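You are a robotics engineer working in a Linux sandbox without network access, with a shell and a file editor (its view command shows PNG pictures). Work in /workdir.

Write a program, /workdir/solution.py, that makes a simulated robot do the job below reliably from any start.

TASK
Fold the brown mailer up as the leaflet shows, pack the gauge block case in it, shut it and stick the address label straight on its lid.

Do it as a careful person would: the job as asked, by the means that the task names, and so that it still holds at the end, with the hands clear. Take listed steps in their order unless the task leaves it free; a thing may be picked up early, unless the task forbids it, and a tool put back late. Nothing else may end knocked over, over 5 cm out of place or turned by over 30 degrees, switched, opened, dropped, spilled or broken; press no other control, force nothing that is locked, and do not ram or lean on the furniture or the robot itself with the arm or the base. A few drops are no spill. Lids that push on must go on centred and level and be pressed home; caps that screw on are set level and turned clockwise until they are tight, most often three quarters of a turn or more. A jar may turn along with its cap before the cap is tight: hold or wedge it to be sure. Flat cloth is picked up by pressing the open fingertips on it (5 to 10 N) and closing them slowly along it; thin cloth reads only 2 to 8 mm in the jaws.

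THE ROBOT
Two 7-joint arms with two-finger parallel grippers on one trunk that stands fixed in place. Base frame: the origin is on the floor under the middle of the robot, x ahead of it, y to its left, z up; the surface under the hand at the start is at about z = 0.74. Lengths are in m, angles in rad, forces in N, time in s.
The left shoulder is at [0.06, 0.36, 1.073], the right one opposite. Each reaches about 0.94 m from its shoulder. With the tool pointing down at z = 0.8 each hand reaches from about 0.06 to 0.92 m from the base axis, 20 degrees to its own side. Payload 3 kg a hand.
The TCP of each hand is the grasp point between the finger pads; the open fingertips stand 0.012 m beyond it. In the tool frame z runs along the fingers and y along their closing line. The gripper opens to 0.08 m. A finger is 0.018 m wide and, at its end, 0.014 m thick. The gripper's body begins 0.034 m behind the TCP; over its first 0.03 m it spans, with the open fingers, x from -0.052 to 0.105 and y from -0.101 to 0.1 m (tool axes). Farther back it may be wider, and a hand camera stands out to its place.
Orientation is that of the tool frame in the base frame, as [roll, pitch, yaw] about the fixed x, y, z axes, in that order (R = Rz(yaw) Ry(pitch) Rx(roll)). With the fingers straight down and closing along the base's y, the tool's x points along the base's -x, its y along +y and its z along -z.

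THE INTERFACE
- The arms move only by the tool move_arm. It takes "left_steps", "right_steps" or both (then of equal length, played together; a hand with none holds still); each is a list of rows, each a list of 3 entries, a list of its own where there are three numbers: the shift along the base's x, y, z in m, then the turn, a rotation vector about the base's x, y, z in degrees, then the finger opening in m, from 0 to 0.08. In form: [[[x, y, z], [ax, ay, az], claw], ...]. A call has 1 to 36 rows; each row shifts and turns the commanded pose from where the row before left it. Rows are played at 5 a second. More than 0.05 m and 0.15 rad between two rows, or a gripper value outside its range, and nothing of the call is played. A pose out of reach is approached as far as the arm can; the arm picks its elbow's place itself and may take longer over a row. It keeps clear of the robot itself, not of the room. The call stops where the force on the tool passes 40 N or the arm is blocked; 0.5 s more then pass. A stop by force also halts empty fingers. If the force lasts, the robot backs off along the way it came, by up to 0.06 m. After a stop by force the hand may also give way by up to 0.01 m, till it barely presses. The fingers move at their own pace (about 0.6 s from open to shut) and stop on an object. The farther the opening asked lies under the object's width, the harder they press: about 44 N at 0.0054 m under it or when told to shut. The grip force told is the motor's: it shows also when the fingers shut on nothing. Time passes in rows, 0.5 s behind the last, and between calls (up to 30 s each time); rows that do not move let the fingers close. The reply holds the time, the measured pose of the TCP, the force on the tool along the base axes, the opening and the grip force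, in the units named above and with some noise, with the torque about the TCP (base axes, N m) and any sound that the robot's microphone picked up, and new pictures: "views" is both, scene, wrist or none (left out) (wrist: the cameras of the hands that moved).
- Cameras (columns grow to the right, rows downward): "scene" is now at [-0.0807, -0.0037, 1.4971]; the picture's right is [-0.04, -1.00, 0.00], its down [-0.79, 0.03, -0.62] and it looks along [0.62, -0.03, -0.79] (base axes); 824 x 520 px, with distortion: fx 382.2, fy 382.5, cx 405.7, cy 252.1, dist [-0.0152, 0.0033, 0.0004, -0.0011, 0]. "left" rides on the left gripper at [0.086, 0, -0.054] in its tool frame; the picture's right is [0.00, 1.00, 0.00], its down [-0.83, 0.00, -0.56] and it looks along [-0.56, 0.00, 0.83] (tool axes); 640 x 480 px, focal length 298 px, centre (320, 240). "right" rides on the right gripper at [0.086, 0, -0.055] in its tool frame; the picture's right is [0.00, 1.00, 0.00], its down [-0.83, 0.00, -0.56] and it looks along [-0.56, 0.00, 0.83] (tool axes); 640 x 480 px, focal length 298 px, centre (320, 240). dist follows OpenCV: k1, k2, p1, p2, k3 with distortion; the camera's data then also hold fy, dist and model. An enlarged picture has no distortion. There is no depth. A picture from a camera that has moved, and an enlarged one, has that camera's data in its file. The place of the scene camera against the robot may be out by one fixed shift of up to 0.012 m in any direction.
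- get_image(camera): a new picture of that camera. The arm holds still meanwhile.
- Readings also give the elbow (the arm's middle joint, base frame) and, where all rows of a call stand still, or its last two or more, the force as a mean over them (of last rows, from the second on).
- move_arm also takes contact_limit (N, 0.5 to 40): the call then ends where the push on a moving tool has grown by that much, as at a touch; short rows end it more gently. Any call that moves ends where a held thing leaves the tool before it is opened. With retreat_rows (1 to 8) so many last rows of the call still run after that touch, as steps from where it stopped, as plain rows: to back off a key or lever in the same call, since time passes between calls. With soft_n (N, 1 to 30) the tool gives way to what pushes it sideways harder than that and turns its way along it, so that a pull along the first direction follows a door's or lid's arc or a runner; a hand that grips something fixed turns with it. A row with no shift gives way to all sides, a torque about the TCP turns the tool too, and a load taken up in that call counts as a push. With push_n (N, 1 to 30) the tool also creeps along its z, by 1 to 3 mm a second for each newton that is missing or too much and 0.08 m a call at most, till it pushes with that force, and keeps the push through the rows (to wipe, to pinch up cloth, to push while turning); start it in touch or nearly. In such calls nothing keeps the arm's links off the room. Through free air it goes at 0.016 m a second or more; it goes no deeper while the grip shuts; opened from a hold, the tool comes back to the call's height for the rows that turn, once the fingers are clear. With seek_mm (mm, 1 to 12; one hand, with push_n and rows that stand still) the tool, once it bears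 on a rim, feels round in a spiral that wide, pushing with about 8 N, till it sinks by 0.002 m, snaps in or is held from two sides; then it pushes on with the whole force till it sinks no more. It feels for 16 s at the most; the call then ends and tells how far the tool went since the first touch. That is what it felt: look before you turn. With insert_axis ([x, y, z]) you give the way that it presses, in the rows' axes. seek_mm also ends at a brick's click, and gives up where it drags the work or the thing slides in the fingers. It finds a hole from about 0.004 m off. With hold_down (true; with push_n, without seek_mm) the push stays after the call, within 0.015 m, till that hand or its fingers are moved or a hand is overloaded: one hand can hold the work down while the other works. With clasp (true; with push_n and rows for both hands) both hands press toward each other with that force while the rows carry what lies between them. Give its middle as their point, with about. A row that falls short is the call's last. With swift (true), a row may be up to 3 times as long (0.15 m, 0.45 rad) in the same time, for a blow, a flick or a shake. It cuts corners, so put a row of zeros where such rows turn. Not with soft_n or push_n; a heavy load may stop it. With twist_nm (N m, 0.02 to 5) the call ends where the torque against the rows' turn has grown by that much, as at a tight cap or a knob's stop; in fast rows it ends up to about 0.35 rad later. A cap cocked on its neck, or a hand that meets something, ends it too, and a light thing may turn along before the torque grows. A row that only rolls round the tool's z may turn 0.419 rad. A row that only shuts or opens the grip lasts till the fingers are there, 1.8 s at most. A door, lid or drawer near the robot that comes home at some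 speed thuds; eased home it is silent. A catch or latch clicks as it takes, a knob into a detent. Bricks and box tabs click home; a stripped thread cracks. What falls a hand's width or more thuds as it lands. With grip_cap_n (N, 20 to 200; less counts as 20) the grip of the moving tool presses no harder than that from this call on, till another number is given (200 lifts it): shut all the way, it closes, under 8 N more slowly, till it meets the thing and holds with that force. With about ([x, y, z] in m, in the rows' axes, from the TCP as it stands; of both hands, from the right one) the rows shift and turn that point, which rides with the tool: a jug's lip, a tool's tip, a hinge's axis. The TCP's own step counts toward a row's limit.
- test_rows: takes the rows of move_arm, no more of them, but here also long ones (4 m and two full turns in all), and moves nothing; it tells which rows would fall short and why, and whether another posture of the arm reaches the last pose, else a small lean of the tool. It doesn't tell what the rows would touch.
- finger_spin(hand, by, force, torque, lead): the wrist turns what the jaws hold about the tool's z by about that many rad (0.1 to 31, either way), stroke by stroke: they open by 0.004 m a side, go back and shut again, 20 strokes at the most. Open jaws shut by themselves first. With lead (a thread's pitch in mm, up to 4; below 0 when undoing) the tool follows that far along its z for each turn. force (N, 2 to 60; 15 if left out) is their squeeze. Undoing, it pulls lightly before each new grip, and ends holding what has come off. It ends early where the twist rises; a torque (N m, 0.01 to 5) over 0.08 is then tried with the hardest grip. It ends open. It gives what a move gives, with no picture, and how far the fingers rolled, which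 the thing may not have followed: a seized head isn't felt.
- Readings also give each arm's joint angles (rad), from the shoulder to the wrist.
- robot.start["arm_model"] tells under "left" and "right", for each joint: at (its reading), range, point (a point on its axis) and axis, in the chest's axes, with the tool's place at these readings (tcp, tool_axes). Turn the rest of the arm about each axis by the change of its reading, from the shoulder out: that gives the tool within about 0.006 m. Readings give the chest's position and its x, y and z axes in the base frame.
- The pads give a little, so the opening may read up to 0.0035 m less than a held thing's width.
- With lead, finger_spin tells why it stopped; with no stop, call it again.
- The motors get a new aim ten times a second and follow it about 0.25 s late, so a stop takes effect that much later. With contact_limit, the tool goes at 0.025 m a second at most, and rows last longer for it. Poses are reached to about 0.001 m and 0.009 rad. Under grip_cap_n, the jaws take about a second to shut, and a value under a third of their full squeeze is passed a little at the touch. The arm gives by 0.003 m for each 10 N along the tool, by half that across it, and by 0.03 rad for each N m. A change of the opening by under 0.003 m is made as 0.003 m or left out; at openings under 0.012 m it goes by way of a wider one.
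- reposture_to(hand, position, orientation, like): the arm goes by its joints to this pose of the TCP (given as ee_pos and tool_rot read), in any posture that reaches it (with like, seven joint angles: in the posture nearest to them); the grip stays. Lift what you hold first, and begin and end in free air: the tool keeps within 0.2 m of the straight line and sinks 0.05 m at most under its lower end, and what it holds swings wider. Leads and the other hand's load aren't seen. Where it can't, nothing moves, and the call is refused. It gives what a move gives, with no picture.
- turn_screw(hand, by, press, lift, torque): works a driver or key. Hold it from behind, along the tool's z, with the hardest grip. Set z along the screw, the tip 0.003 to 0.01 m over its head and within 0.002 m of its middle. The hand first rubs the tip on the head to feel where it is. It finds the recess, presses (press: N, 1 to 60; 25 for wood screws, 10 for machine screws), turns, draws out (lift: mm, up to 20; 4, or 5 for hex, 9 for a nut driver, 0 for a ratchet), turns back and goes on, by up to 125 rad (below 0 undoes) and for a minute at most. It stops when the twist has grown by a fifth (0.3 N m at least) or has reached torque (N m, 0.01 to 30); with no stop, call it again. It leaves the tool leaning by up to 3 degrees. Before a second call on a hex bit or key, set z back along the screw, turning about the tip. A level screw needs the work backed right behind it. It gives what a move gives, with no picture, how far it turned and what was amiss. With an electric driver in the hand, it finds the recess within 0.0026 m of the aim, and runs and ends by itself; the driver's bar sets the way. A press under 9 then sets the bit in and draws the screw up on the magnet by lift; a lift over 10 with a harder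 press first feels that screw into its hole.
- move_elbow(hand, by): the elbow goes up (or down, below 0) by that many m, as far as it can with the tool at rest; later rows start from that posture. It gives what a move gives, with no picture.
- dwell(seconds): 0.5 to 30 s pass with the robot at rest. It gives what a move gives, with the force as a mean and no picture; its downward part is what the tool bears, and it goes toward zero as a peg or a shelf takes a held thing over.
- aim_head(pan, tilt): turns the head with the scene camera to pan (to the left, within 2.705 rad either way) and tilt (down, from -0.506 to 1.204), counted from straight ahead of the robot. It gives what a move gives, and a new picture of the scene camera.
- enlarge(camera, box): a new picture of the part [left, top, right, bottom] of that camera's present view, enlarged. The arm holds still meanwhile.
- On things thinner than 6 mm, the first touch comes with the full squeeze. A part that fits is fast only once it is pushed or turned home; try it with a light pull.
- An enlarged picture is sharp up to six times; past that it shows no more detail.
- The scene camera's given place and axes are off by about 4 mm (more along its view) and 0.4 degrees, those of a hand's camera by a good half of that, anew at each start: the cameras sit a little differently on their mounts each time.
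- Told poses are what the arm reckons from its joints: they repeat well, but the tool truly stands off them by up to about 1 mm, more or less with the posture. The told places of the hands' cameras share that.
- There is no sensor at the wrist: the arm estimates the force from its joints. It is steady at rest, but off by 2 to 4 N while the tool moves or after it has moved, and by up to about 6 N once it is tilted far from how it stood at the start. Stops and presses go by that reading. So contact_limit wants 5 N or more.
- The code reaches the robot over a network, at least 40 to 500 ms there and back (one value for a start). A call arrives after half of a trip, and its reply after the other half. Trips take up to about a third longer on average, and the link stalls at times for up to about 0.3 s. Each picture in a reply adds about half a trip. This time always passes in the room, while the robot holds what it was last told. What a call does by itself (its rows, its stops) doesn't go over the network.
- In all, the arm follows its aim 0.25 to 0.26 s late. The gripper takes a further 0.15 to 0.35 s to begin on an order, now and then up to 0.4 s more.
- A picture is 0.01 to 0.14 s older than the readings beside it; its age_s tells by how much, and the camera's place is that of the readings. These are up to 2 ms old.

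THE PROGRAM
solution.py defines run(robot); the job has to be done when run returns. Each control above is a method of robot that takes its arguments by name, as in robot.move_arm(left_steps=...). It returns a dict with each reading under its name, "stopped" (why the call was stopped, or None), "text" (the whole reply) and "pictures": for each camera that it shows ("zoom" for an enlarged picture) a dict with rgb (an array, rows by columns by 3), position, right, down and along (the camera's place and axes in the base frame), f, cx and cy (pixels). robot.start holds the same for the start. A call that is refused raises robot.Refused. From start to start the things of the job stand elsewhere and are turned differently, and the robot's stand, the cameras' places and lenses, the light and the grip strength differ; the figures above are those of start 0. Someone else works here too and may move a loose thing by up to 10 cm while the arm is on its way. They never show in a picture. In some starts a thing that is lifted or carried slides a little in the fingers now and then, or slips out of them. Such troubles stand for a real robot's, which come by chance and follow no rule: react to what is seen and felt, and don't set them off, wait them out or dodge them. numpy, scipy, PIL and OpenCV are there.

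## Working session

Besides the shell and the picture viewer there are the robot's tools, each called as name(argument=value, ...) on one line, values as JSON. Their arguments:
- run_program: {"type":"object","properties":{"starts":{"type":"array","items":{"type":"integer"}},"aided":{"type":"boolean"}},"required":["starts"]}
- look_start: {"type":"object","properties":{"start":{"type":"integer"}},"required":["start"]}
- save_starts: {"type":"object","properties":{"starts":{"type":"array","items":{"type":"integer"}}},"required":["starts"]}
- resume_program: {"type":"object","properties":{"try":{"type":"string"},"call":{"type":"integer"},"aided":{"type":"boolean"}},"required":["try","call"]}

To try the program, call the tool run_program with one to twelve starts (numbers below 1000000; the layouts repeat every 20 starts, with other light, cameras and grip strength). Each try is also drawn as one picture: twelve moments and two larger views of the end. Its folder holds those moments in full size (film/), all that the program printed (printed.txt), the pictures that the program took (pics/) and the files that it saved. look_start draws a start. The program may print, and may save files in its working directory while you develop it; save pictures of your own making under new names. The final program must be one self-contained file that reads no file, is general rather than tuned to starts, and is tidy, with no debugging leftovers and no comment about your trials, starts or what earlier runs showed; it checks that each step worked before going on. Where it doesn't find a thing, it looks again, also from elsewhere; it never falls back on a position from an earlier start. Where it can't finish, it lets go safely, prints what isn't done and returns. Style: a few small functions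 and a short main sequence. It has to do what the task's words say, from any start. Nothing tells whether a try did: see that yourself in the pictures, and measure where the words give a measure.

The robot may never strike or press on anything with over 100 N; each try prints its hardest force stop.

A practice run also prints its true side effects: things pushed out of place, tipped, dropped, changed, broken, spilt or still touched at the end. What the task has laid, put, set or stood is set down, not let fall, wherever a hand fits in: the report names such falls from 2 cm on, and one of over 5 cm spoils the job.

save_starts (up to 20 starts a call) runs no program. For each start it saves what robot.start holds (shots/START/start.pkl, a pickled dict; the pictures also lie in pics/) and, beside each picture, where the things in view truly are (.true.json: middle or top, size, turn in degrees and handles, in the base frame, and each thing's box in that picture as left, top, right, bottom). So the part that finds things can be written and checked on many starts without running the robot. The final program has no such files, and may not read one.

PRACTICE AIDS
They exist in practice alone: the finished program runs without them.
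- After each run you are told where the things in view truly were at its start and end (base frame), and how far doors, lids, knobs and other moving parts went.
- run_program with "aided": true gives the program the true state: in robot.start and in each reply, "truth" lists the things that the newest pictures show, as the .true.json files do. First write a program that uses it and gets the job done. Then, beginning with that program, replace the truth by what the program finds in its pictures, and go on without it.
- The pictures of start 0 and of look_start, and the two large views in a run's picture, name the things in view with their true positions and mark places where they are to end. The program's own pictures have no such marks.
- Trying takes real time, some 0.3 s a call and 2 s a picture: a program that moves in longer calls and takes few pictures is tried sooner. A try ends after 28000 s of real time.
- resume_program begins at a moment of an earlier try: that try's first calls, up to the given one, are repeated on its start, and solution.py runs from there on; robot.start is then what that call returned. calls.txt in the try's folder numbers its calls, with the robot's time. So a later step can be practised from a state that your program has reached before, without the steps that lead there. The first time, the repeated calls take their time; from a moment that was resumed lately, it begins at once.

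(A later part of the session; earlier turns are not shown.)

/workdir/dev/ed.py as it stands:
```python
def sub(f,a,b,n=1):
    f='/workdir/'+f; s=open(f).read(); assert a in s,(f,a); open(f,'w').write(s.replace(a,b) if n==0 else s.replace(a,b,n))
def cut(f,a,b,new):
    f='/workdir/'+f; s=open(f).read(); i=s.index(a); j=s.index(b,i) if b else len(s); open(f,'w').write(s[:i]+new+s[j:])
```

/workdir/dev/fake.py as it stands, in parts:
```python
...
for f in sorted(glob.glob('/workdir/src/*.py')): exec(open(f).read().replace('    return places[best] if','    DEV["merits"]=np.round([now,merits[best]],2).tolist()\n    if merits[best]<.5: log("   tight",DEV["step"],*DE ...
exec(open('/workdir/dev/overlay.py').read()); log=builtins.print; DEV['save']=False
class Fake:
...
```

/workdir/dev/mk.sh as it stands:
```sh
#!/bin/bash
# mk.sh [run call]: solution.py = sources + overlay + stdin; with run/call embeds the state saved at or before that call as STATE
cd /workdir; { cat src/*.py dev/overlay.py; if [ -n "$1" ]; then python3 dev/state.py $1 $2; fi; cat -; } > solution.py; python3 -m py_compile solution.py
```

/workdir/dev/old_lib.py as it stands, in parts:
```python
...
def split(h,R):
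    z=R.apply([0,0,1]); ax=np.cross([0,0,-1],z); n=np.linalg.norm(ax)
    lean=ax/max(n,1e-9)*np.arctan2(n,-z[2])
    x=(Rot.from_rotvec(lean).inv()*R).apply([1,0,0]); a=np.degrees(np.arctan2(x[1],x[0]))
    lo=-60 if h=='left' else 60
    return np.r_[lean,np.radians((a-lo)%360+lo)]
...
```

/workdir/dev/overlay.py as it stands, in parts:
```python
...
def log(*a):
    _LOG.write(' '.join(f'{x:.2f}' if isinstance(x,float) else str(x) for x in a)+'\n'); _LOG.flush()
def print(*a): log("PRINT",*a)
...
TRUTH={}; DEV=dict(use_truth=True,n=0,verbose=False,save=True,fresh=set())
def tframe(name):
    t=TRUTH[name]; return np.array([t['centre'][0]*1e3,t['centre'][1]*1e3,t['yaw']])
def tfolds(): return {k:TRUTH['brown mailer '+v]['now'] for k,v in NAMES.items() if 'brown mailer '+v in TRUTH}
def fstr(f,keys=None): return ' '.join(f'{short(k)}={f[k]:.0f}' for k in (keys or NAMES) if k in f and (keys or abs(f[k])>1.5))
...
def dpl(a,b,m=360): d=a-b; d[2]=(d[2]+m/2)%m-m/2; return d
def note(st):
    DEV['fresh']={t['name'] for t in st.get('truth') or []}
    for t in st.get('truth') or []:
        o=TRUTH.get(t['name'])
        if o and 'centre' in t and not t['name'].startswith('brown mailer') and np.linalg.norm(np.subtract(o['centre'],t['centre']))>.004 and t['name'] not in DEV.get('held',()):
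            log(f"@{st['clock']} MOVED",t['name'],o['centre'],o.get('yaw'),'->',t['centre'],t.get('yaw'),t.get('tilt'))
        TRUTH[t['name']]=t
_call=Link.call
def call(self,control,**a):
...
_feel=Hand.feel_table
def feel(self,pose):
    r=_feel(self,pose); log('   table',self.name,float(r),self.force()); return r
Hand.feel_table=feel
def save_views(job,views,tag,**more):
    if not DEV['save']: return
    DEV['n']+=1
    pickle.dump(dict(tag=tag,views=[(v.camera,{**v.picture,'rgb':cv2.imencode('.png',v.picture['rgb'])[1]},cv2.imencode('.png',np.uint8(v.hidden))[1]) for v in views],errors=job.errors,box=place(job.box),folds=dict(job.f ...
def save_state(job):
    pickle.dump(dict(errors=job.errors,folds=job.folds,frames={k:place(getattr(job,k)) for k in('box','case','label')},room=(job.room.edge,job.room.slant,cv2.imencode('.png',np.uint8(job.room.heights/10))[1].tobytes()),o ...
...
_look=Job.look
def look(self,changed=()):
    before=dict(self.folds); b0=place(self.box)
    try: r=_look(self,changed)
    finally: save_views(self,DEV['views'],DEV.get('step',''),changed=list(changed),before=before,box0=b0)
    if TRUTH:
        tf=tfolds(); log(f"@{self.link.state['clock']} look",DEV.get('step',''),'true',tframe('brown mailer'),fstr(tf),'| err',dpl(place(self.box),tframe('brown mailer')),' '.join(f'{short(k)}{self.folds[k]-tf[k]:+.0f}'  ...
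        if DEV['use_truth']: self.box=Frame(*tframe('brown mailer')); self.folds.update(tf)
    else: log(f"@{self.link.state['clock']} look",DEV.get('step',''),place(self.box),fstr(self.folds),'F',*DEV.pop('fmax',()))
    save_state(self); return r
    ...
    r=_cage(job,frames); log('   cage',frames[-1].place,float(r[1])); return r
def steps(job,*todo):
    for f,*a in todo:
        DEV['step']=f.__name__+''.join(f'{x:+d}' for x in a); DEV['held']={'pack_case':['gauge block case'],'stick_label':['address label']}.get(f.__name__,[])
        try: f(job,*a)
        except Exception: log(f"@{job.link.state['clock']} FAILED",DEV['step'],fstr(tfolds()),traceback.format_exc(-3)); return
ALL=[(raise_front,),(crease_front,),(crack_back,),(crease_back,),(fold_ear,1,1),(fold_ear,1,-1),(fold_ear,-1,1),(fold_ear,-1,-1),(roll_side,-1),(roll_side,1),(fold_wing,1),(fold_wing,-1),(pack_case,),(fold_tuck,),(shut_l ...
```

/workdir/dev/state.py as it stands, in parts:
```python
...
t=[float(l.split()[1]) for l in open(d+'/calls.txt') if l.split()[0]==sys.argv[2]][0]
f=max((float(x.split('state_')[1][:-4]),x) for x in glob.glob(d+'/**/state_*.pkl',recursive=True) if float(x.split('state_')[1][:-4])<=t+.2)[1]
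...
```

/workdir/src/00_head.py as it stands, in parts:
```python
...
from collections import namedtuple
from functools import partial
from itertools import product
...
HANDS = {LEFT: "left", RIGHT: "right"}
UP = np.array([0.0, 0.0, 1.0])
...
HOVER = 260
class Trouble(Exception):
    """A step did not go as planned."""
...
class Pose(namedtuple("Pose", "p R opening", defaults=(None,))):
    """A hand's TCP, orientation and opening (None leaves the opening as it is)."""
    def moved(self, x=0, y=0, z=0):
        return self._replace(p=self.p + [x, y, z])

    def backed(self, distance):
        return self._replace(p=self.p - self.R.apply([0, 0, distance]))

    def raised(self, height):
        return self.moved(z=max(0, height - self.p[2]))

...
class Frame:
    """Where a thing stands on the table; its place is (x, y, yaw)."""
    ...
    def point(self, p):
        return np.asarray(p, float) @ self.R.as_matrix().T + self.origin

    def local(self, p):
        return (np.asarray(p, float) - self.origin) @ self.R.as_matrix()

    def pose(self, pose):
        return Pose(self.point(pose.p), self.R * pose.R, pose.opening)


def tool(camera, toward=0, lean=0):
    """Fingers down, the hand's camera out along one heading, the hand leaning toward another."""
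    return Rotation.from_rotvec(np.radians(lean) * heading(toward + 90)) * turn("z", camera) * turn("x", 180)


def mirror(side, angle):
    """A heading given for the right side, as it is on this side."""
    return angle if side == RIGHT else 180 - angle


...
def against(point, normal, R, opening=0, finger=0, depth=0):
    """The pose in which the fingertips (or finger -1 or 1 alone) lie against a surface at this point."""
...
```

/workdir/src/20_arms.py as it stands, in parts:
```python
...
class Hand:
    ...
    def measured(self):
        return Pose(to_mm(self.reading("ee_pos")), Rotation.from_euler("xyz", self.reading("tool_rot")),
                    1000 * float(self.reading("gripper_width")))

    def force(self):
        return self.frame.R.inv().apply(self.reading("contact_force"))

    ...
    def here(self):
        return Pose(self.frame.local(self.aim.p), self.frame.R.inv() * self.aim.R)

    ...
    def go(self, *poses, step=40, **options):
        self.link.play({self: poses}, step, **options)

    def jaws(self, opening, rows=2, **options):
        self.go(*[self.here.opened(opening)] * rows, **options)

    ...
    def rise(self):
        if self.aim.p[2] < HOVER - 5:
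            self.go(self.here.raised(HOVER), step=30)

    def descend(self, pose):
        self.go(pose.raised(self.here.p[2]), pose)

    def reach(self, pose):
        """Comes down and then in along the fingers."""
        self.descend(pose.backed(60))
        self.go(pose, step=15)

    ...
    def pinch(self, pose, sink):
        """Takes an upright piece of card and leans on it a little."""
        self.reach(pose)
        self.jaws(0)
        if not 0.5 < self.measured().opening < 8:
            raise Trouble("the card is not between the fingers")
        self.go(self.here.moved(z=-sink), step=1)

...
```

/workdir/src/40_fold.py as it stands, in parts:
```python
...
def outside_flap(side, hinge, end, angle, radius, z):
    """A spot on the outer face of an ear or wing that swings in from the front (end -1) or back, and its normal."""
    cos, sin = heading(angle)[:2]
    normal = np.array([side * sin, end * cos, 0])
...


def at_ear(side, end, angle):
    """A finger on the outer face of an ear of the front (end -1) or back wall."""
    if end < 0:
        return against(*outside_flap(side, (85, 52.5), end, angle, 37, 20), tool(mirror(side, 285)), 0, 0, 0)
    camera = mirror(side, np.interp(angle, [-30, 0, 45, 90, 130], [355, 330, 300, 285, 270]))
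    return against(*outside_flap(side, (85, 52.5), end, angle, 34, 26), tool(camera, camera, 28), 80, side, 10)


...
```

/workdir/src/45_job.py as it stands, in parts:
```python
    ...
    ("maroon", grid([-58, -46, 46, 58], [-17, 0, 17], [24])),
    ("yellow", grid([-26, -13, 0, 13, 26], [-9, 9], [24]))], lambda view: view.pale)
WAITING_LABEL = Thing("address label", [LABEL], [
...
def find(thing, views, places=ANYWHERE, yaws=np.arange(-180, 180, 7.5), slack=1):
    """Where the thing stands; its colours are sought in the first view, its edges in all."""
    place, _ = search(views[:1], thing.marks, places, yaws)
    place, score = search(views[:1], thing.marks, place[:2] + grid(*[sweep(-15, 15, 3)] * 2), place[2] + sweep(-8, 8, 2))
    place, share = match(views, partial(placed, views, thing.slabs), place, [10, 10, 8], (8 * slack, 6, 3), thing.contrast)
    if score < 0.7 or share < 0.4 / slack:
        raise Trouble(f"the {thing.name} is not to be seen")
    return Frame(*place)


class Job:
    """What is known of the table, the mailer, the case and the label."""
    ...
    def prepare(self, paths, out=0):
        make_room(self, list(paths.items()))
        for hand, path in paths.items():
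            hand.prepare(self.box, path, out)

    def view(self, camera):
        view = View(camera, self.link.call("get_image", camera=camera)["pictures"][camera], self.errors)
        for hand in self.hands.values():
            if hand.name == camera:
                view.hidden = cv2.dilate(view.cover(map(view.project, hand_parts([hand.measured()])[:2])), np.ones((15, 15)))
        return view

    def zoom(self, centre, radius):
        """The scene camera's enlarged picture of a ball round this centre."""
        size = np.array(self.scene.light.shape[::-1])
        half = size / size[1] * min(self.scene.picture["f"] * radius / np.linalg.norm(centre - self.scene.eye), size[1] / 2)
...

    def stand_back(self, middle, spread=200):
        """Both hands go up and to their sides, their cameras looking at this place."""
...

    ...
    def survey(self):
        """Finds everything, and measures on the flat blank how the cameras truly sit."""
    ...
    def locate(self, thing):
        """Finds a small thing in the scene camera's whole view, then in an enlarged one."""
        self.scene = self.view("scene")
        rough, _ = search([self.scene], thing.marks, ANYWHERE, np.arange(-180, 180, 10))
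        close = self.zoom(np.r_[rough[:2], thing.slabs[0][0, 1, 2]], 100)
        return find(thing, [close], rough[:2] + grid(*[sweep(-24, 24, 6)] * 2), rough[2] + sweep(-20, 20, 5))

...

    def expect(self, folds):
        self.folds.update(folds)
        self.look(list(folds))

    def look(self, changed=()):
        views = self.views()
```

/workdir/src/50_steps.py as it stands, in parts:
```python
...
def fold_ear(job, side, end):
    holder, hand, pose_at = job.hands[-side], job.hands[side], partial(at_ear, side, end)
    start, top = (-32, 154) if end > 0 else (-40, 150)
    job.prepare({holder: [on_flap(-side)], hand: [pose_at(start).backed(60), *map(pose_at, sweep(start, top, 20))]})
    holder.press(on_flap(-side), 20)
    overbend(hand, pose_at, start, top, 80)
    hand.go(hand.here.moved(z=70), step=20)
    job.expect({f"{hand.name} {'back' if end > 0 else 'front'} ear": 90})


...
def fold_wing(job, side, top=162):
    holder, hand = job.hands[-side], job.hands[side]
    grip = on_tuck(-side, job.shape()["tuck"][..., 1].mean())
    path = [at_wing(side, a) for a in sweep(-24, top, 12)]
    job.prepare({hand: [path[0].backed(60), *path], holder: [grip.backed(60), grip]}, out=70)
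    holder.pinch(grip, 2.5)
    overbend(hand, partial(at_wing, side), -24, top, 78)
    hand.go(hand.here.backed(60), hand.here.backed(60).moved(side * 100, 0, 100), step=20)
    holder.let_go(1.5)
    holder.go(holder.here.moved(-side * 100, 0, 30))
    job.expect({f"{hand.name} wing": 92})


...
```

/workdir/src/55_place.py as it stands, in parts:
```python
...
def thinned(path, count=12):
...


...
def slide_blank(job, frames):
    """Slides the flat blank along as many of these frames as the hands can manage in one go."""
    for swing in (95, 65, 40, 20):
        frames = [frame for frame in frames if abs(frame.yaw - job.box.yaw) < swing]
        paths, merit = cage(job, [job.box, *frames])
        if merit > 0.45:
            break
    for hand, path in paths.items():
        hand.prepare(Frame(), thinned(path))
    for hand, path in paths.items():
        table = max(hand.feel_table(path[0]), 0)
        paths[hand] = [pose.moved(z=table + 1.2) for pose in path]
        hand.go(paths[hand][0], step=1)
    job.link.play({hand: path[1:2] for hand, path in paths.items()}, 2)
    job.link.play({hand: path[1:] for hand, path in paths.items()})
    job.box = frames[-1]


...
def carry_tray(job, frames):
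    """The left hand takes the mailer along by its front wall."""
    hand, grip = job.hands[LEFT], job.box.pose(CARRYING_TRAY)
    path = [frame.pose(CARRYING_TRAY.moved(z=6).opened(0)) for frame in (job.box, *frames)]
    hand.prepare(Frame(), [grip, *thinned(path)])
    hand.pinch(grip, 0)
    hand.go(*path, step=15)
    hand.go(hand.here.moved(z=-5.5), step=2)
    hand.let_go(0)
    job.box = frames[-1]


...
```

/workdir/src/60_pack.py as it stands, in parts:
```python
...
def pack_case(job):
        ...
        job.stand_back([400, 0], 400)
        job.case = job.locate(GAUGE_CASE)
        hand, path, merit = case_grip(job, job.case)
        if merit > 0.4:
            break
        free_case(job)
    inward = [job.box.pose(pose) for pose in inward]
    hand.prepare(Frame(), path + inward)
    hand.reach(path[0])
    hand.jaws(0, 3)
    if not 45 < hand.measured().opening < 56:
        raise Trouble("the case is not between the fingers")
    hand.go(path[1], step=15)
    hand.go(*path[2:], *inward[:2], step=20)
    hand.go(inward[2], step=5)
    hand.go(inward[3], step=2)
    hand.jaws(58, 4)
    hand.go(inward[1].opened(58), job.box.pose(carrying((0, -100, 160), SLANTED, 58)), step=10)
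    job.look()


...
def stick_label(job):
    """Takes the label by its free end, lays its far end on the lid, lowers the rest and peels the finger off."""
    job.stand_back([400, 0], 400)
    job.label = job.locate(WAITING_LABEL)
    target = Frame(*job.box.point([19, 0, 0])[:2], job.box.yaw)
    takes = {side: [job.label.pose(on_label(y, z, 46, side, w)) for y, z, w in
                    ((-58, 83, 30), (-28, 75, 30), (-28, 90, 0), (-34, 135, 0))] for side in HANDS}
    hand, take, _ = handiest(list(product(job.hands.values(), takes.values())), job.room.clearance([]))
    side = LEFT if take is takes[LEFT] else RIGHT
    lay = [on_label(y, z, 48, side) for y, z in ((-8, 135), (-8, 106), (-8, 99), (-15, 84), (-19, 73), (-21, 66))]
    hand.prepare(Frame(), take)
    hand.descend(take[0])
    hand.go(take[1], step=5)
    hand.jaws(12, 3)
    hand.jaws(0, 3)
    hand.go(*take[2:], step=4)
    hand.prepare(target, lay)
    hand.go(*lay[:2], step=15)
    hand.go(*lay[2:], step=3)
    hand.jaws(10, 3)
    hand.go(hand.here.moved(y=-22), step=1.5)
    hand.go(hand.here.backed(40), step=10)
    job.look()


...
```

```bash
cd /workdir && cat > dev/tmp.py <<'E'
exec(open('dev/ed.py').read())
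import re
sub('src/00_head.py','from functools import partial','from contextlib import suppress\nfrom functools import partial')
sub('src/40_fold.py','''        return against(*outside_flap(side, (85, 52.5), end, angle, 37, 20), tool(mirror(side, 285)), 0, 0, 0)
''','''        R = tool(mirror(side, 280), mirror(side, np.interp(angle, [-45, 30], [290, 340])), 20)
        return against(*outside_flap(side, (85, 52.5), end, angle, 37, 14), R)
''')
sub('src/50_steps.py','start, top = (-32, 154) if end > 0 else (-40, 150)','start, top = -32 if end > 0 else -48, 154')
s=open('src/50_steps.py').read(); s=re.sub(r'    job.expect\(.*\n','',s); open('src/50_steps.py','w').write(s)
sub('src/50_steps.py','job.prepare({hand: [path[0].backed(60), *path], holder: [grip.backed(60), grip]}, out=70)','job.prepare({holder: [grip.backed(60), grip], hand: [path[0].backed(60), *path]}, out=70)')
s=open('src/60_pack.py').read(); s=s.replace('    job.look()\n',''); open('src/60_pack.py','w').write(s)
sub('src/45_job.py','''            hand.prepare(self.box, path, out)
''','''            hand.prepare(self.box, path, out)
        hand, path = next(iter(paths.items()))
        self.approach(hand, path[0])

    def approach(self, hand, pose):
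        """Brings the hand near this pose and makes sure that the mailer still stands where it stood."""
        hand.descend(pose.raised(min(pose.p[2] + 40, HOVER)))
        self.confirm(self.view(hand.name))

    def confirm(self, view):
        pass
''')
cut('src/45_job.py','    def expect(self','    def look(','')
sub('src/45_job.py','thing.slabs[0][0, 1, 2]], 100)','thing.slabs[0][0, 1, 2]], 170)')
sub('src/45_job.py','''[-9, 9], [24]))], lambda view: view.pale)''','''[-9, 9], [24]))], lambda view: view.light)''')
sub('src/45_job.py','share < 0.4 / slack','share < 0.3 / slack')
sub('src/55_place.py','''        hand.prepare(Frame(), thinned(path))
''','''        hand.prepare(Frame(), thinned(path))
    job.approach(hand, path[0])
''')
sub('src/55_place.py','''    hand.pinch(grip, 0)
''','''    job.approach(hand, grip.backed(60))
    hand.pinch(grip, 0)
''')
sub('src/60_pack.py','''    hand.reach(path[0])
    hand.jaws(0, 3)
''','''    hand.descend(path[0].backed(60))
    job.extra('case near', hand)
    hand.reach(path[0])
    hand.jaws(0, 3)
''')
sub('src/60_pack.py','''    hand.go(*path[2:], *inward[:2], step=20)
''','''    job.extra('case up', hand)
    hand.go(*path[2:], inward[0], step=20)
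    job.extra('case held', hand)
    hand.go(inward[1], step=20)
''')
sub('src/60_pack.py','''    hand.descend(take[0])
''','''    hand.descend(take[0].moved(z=40))
    job.extra('label near', hand)
    hand.descend(take[0])
    job.extra('label nearer', hand)
''')
sub('src/60_pack.py','''    hand.go(*lay[:2], step=15)
''','''    other = job.hands[-hand.side]
    other.prepare(target, [Pose(np.array([-hand.side * 130, 60, 270.0]), tool(mirror(-hand.side, 20), mirror(-hand.side, 0), 5), 80)])
    hand.go(lay[0], step=15)
    job.extra('label held', hand, other)
    hand.go(lay[1], step=15)
''')
open('src/70_main.py','w').write('''# ---------------------------------------------------------------- the job

Step = namedtuple("Step", "words action folds slack check", defaults=({}, 0, lambda job: True))
STEPS = [
    Step("raise the front wall", raise_front, {"front": 46}, 20),
    Step("crease the front wall", crease_front, {"front": 89, "left front ear": -22, "right front ear": -22}, 12),
    Step("raise the back wall", crack_back, {"back": 19}, 8),
    Step("crease the back wall", crease_back, {"back": 88, "left back ear": -15, "right back ear": -15}, 12),
    *[Step(f"fold the {HANDS[side]} {name} ear", partial(fold_ear, side=side, end=end), {f"{HANDS[side]} {name} ear": 89}, 15)
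      for side in (RIGHT, LEFT) for name, end in (("back", 1), ("front", -1))],
    *[Step(f"roll the {name} wall", partial(roll_side, side=side), {f"{name} {part}": 90 for part in ("wall", "rim", "liner")}, 12)
      for side, name in HANDS.items()],
    *[Step(f"fold the {HANDS[side]} wing", partial(fold_wing, side=side), {f"{HANDS[side]} wing": 92}, 10) for side in (RIGHT, LEFT)],
    Step("pack the case", pack_case),
    Step("fold the tuck flap", fold_tuck, {"tuck": 63}, 12),
    Step("shut the lid", shut_lid, {"lid": 90, "tuck": 88}, 6),
    Step("stick the label on", stick_label),
    Step("press the label down", press_label),
]


def withdraw(job):
    """Lets go of the card and takes the hands up."""
    for hand in [*job.hands.values()] * 2:
        if hand.aim.p[2] < HOVER - 5:
            with suppress(Trouble):
                hand.go(hand.here.moved(z=3), step=2)
                hand.jaws(max(hand.aim.opening, 24), 3, grip_cap_n=200)
                hand.go(hand.here.backed(50), step=10)
                hand.rise()


def attempt(job, step):
    """Does a step and looks whether it worked; if not, does it again."""
    for _ in range(4):
        try:
            step.action(job)
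        except Trouble as trouble:
            print(f"Trying to {step.words}: {trouble}")
            withdraw(job)
        job.look(step.folds)
        if all(job.folds[name] > angle - step.slack for name, angle in step.folds.items() if angle > 0) and step.check(job):
            return True
    return False
''')
sub('src/45_job.py','def look(self, changed=()):','def look(self, expected={}):')
sub('dev/overlay.py','def look(self,changed=()):','def look(self,changed={}):')
sub('dev/overlay.py','changed=list(changed)','changed=dict(changed)')
cut('dev/overlay.py','def steps(job',None,'''def steps(job,todo):
    for s in todo:
        DEV['step']=s.words.replace('the ',''); DEV['held']={'pack':['gauge block case'],'stic':['address label']}.get(s.words[:4],[])
        try:
            if not attempt(job,s): log('GAVE UP',s.words); return
        except Exception: log(f"@{job.link.state['clock']} FAILED",DEV['step'],fstr(tfolds()),traceback.format_exc(-3)); return
_withdraw=withdraw
def withdraw(job):
    log('   at',*[f'{f.name}:{f.lineno}' for f in traceback.extract_tb(__import__('sys').exc_info()[2])[1:-2]],fstr(tfolds()),tframe('brown mailer') if TRUTH else '',*[x for h in job.hands.values() for x in (job.box.local(h.measured().p),h.force())]); _withdraw(job)
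def hands_of(job): return {h.name:(h.measured().p,h.measured().R.as_rotvec(),h.measured().opening) for h in job.hands.values()}
def extra(job,tag,*hands):
    V=[job.view(h.name) for h in hands]+[job.zoom(hands[0].measured().p,170)]
    save_views(job,V,tag,hands=hands_of(job),case=job.case.place,label=job.label.place)
Job.extra=extra
_confirm=Job.confirm
def confirm(self,view):
    save_views(self,[view],'confirm '+DEV.get('step',''),hands=hands_of(self))
    if TRUTH and DEV['use_truth']:
        if np.abs(dpl(self.box.place,tframe('brown mailer'))).max()>6: raise Trouble('the mailer has been moved')
    else: _confirm(self,view)
Job.confirm=confirm
''')
sub('dev/overlay.py','''        TRUTH[t['name']]=t
''','''        if o and t['name']=='brown mailer' and np.linalg.norm(np.subtract(o['centre'],t['centre']))>.008 and min(st[h+'_ee_pos'][2] for h in('left','right'))>.81:
            log(f"@{st['clock']} BOX JUMP",o['centre'],o['yaw'],'->',t['centre'],t['yaw'],st['left_ee_pos'],st['right_ee_pos'])
        TRUTH[t['name']]=t
''')
sub('dev/overlay.py',"t.get('yaw'),t.get('tilt'))","t.get('yaw'),t.get('tilt'),st['left_ee_pos'],st['right_ee_pos'])")
sub('dev/overlay.py',"   log('   table',self.name,float(r),self.force()); return r" if 0 else "r=_feel(self,pose); log('   table',self.name,float(r),self.force()); return r","r=_feel(self,pose)\n    if abs(r-0.3)>0.8: log('   table',self.name,float(r),self.force())\n    return r")
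E
python3 dev/tmp.py && cat dev/fake.py | head -60; cat dev/state.py
```

```text
"""Kinematic stand-in for the robot, to catch programming errors and check sites offline."""
import sys,os,pickle,time; sys.path.insert(0,'/workdir/dev'); os.chdir('/tmp')
from layouts import truth
import glob
for f in sorted(glob.glob('/workdir/src/*.py')): exec(open(f).read().replace('    return places[best] if','    DEV["merits"]=np.round([now,merits[best]],2).tolist()\n    if merits[best]<.5: log("   tight",DEV["step"],*DEV["merits"])\n    return places[best] if'))
exec(open('/workdir/dev/overlay.py').read()); log=builtins.print; DEV['save']=False
class Fake:
    class Refused(Exception): pass
    def __init__(s,n): s.start=pickle.load(open(f'/workdir/shots/{n}/start.pkl','rb')); s.st=dict(s.start,text='',clock=0); s.rows=0
    def move_arm(s,**a):
        for h in('left','right'):
            for d,r,w in a.get(h+'_steps',[]):
                assert np.linalg.norm(d)<.05 and np.linalg.norm(np.radians(r))<.15 and 0<=w<=.08,(d,r,w)
                s.st[h+'_ee_pos']=np.add(s.st[h+'_ee_pos'],d); s.st[h+'_tool_rot']=(Rotation.from_rotvec(r,degrees=True)*Rotation.from_euler('xyz',s.st[h+'_tool_rot'])).as_euler('xyz')
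                s.st[h+'_gripper_width']=max(w,.05 if DEV.get('step')=='pack_case' and h=='right' else .002); s.rows+=1
        return s.st
    def reposture_to(s,hand,position,orientation,like): s.st.update({hand+'_ee_pos':position,hand+'_tool_rot':orientation,hand+'_joint angles':like}); return s.st
    def dwell(s,seconds): return s.st
Hand.press=lambda self,pose,*a:self.descend(pose)
Job.look=lambda self,changed=():self.stand_back(self.box.point([0,30,0]))
Hand.feel_table=lambda s,p:(s.descend(p),0)[1]
Job.locate=lambda self,thing:self.case if thing is GAUGE_CASE else self.label
_fc=free_case
def free_case(job):
    P=[]; _p=Hand.prepare; Hand.prepare=lambda s,f,path,out=0:(P.extend(path),_p(s,f,path)); _fc(job); Hand.prepare=_p
    d=P[1].p-P[2].p; log('   push',d,P[0].R.apply([1,0,0]),P[0].R.apply(UP),DEV['ease']); job.case=Frame(*job.case.origin[:2]+d[:2],job.case.yaw)
def setup(n):
    T=truth(n); job=Job(Fake(n)); fr=lambda k:np.array([T[k]['centre'][0]*1e3,T[k]['centre'][1]*1e3,T[k]['yaw']])
    job.box,job.case,job.label=[Frame(*fr(k)) for k in('brown mailer','gauge block case','address label')]
    V=[View(c,job.link.state['pictures'][c],job.errors) for c in job.errors]; _cal(job,V)
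    job.room=Room(V[0],[*map(job.box.point,job.mailer().slabs),*job.loose()]); return job
if __name__=='__main__':
    for n in map(int,sys.argv[1:]):
        t0=time.time(); job=setup(n); print('=====',n,'edge',job.room.edge,place(job.box))
        for st in ALL:
            steps(job,st)
        log('rows',job.link.robot.rows,'cpu',time.time()-t0)
import sys,glob,pickle,base64
d=glob.glob(f'/workdir/runs/{int(sys.argv[1]):03d}_*')[0]
t=[float(l.split()[1]) for l in open(d+'/calls.txt') if l.split()[0]==sys.argv[2]][0]
f=max((float(x.split('state_')[1][:-4]),x) for x in glob.glob(d+'/**/state_*.pkl',recursive=True) if float(x.split('state_')[1][:-4])<=t+.2)[1]
s=pickle.load(open(f,'rb')); s['arm_model']=pickle.load(open('/workdir/shots/0/start.pkl','rb'))['arm_model']
print('STATE=',base64.b64encode(pickle.dumps(s)))
```

```bash
cd /workdir && cat > dev/tmp.py <<'E'
exec(open('dev/ed.py').read())
sub('dev/state.py',"d=glob.glob(f'/workdir/runs/{int(sys.argv[1]):03d}_*')[0]","a=sys.argv[1].split(':'); d=glob.glob(f'/workdir/runs/{int(a[0]):03d}_'+('start'+a[1] if a[1:] else '*'))[0]")
sub('dev/fake.py',"Job.look=lambda self,changed=():self.stand_back(self.box.point([0,30,0]))","Job.look=lambda self,changed={}:(self.folds.update(changed),self.stand_back(self.box.point([0,30,0])))\nJob.extra=lambda *a:0; Job.view=lambda *a:0; Job.confirm=lambda *a:0")
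sub('dev/fake.py',"=='pack_case'","=='pack case'")
sub('dev/fake.py',"        for st in ALL:\n            steps(job,st)\n","        steps(job,STEPS)\n")
E
python3 dev/tmp.py; (python3 dev/fake.py 0 > dev/f1.out 2>&1 &  python3 dev/fake.py 13 > dev/f2.out 2>&1; wait); cut -c1-200 dev/f1.out dev/f2.out; nproc
```

```text
PRINT ===== 0 edge 298.0 [ 465.6  -40.5 -104.1]
   site raise front wall [ 465.6  -40.5 -104.1] -> [433. -40. -90.] 0.16 1.0
   cage [433. -40. -90.] 0.9355394985696863
   site crease back wall [433. -40. -90.] -> [ 393.   -90.  -103.7] -0.93 0.96
   site fold right back ear [ 393.   -90.  -103.7] -> [383.  -23.3 -90. ] -0.09 0.68
   site fold right front ear [383.  -23.3 -90. ] -> [483.   43.3 -66. ] -0.2 0.63
   site fold left back ear [483.   43.3 -66. ] -> [433.  160.  -79.7] -1.4 0.62
   site fold left front ear [433.  160.  -79.7] -> [463.  -56.7 -90. ] -0.41 0.72
   site roll right wall [463.  -56.7 -90. ] -> [473.  -23.3 -90. ] 0.16 0.96
   tight pack case -0.58 0.5
   site pack case [473.  -23.3 -90. ] -> [533.   26.7 -72.9] -0.58 0.5
   tight pack case 0.5 0.5
   handiest right [0] -0.44132858514785767
   handiest right [0] -0.5777571201324463
   handiest right [0] -0.3821428418159485
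   handiest right [0] 1.0
   handiest right [0] -0.30490005016326904
   push [22.1 76.9  0. ] [ 0.3  0.9 -0.4] [-0.1 -0.4 -0.9] 0.5713703440064085
   handiest right [0] 1.0
   handiest left [0, 2] 1.0
rows 2556 cpu 29.485235929489136
PRINT ===== 13 edge 250.0 [396.5  46.5 -91.4]
   site raise back wall [396.5  46.5 -91.4] -> [ 405.    60.  -110.6] 0.45 0.73
   site crease back wall [ 405.    60.  -110.6] -> [395.  -73.3 -96.9] -1.34 0.83
   site fold right back ear [395.  -73.3 -96.9] -> [375.  10. -90.] -0.71 0.57
   site fold right front ear [375.  10. -90.] -> [475.  -23.3 -83.1] 0.06 0.5
   tight fold left back ear -0.38 0.39
   site fold left back ear [475.  -23.3 -83.1] -> [ 425.   10. -114.] -0.38 0.39
   tight fold left back ear 0.36 0.39
   ease fold left back ear right 0.3911167174030735 1
   site fold left front ear [ 425.   10. -114.] -> [485.  10. -90.] 0.34 0.57
   site roll left wall [485.  10. -90.] -> [425.   -6.7 -90. ] -1.05 0.71
   site roll right wall [425.   -6.7 -90. ] -> [475.   76.7 -86.6] -0.52 0.86
   site pack case [475.   76.7 -86.6] -> [455.   76.7 -69.4] 0.44 0.87
   handiest right [0] 0.027142852544784546
   handiest right [0] -0.30490005016326904
   handiest right [0] 1.0
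   handiest right [0] 1.0
   handiest right [0] -0.10928568243980408
   push [78.5 15.3  0. ] [ 0.2 -1.   0. ] [-0.4 -0.1 -0.9] 1.2346161437792391
   handiest right [0] 1.0
   handiest left [0, 2] 0.029109958038890937
   ease stick label on left 0.10178060859493836 4
rows 2533 cpu 29.950732707977295
2
```

```bash
cd /workdir && dev/mk.sh <<'E'
def run(robot):
    job=Job(robot); note(robot.start); job.survey(); save_state(job); steps(job,STEPS)
E
```

```text
(no output)
```

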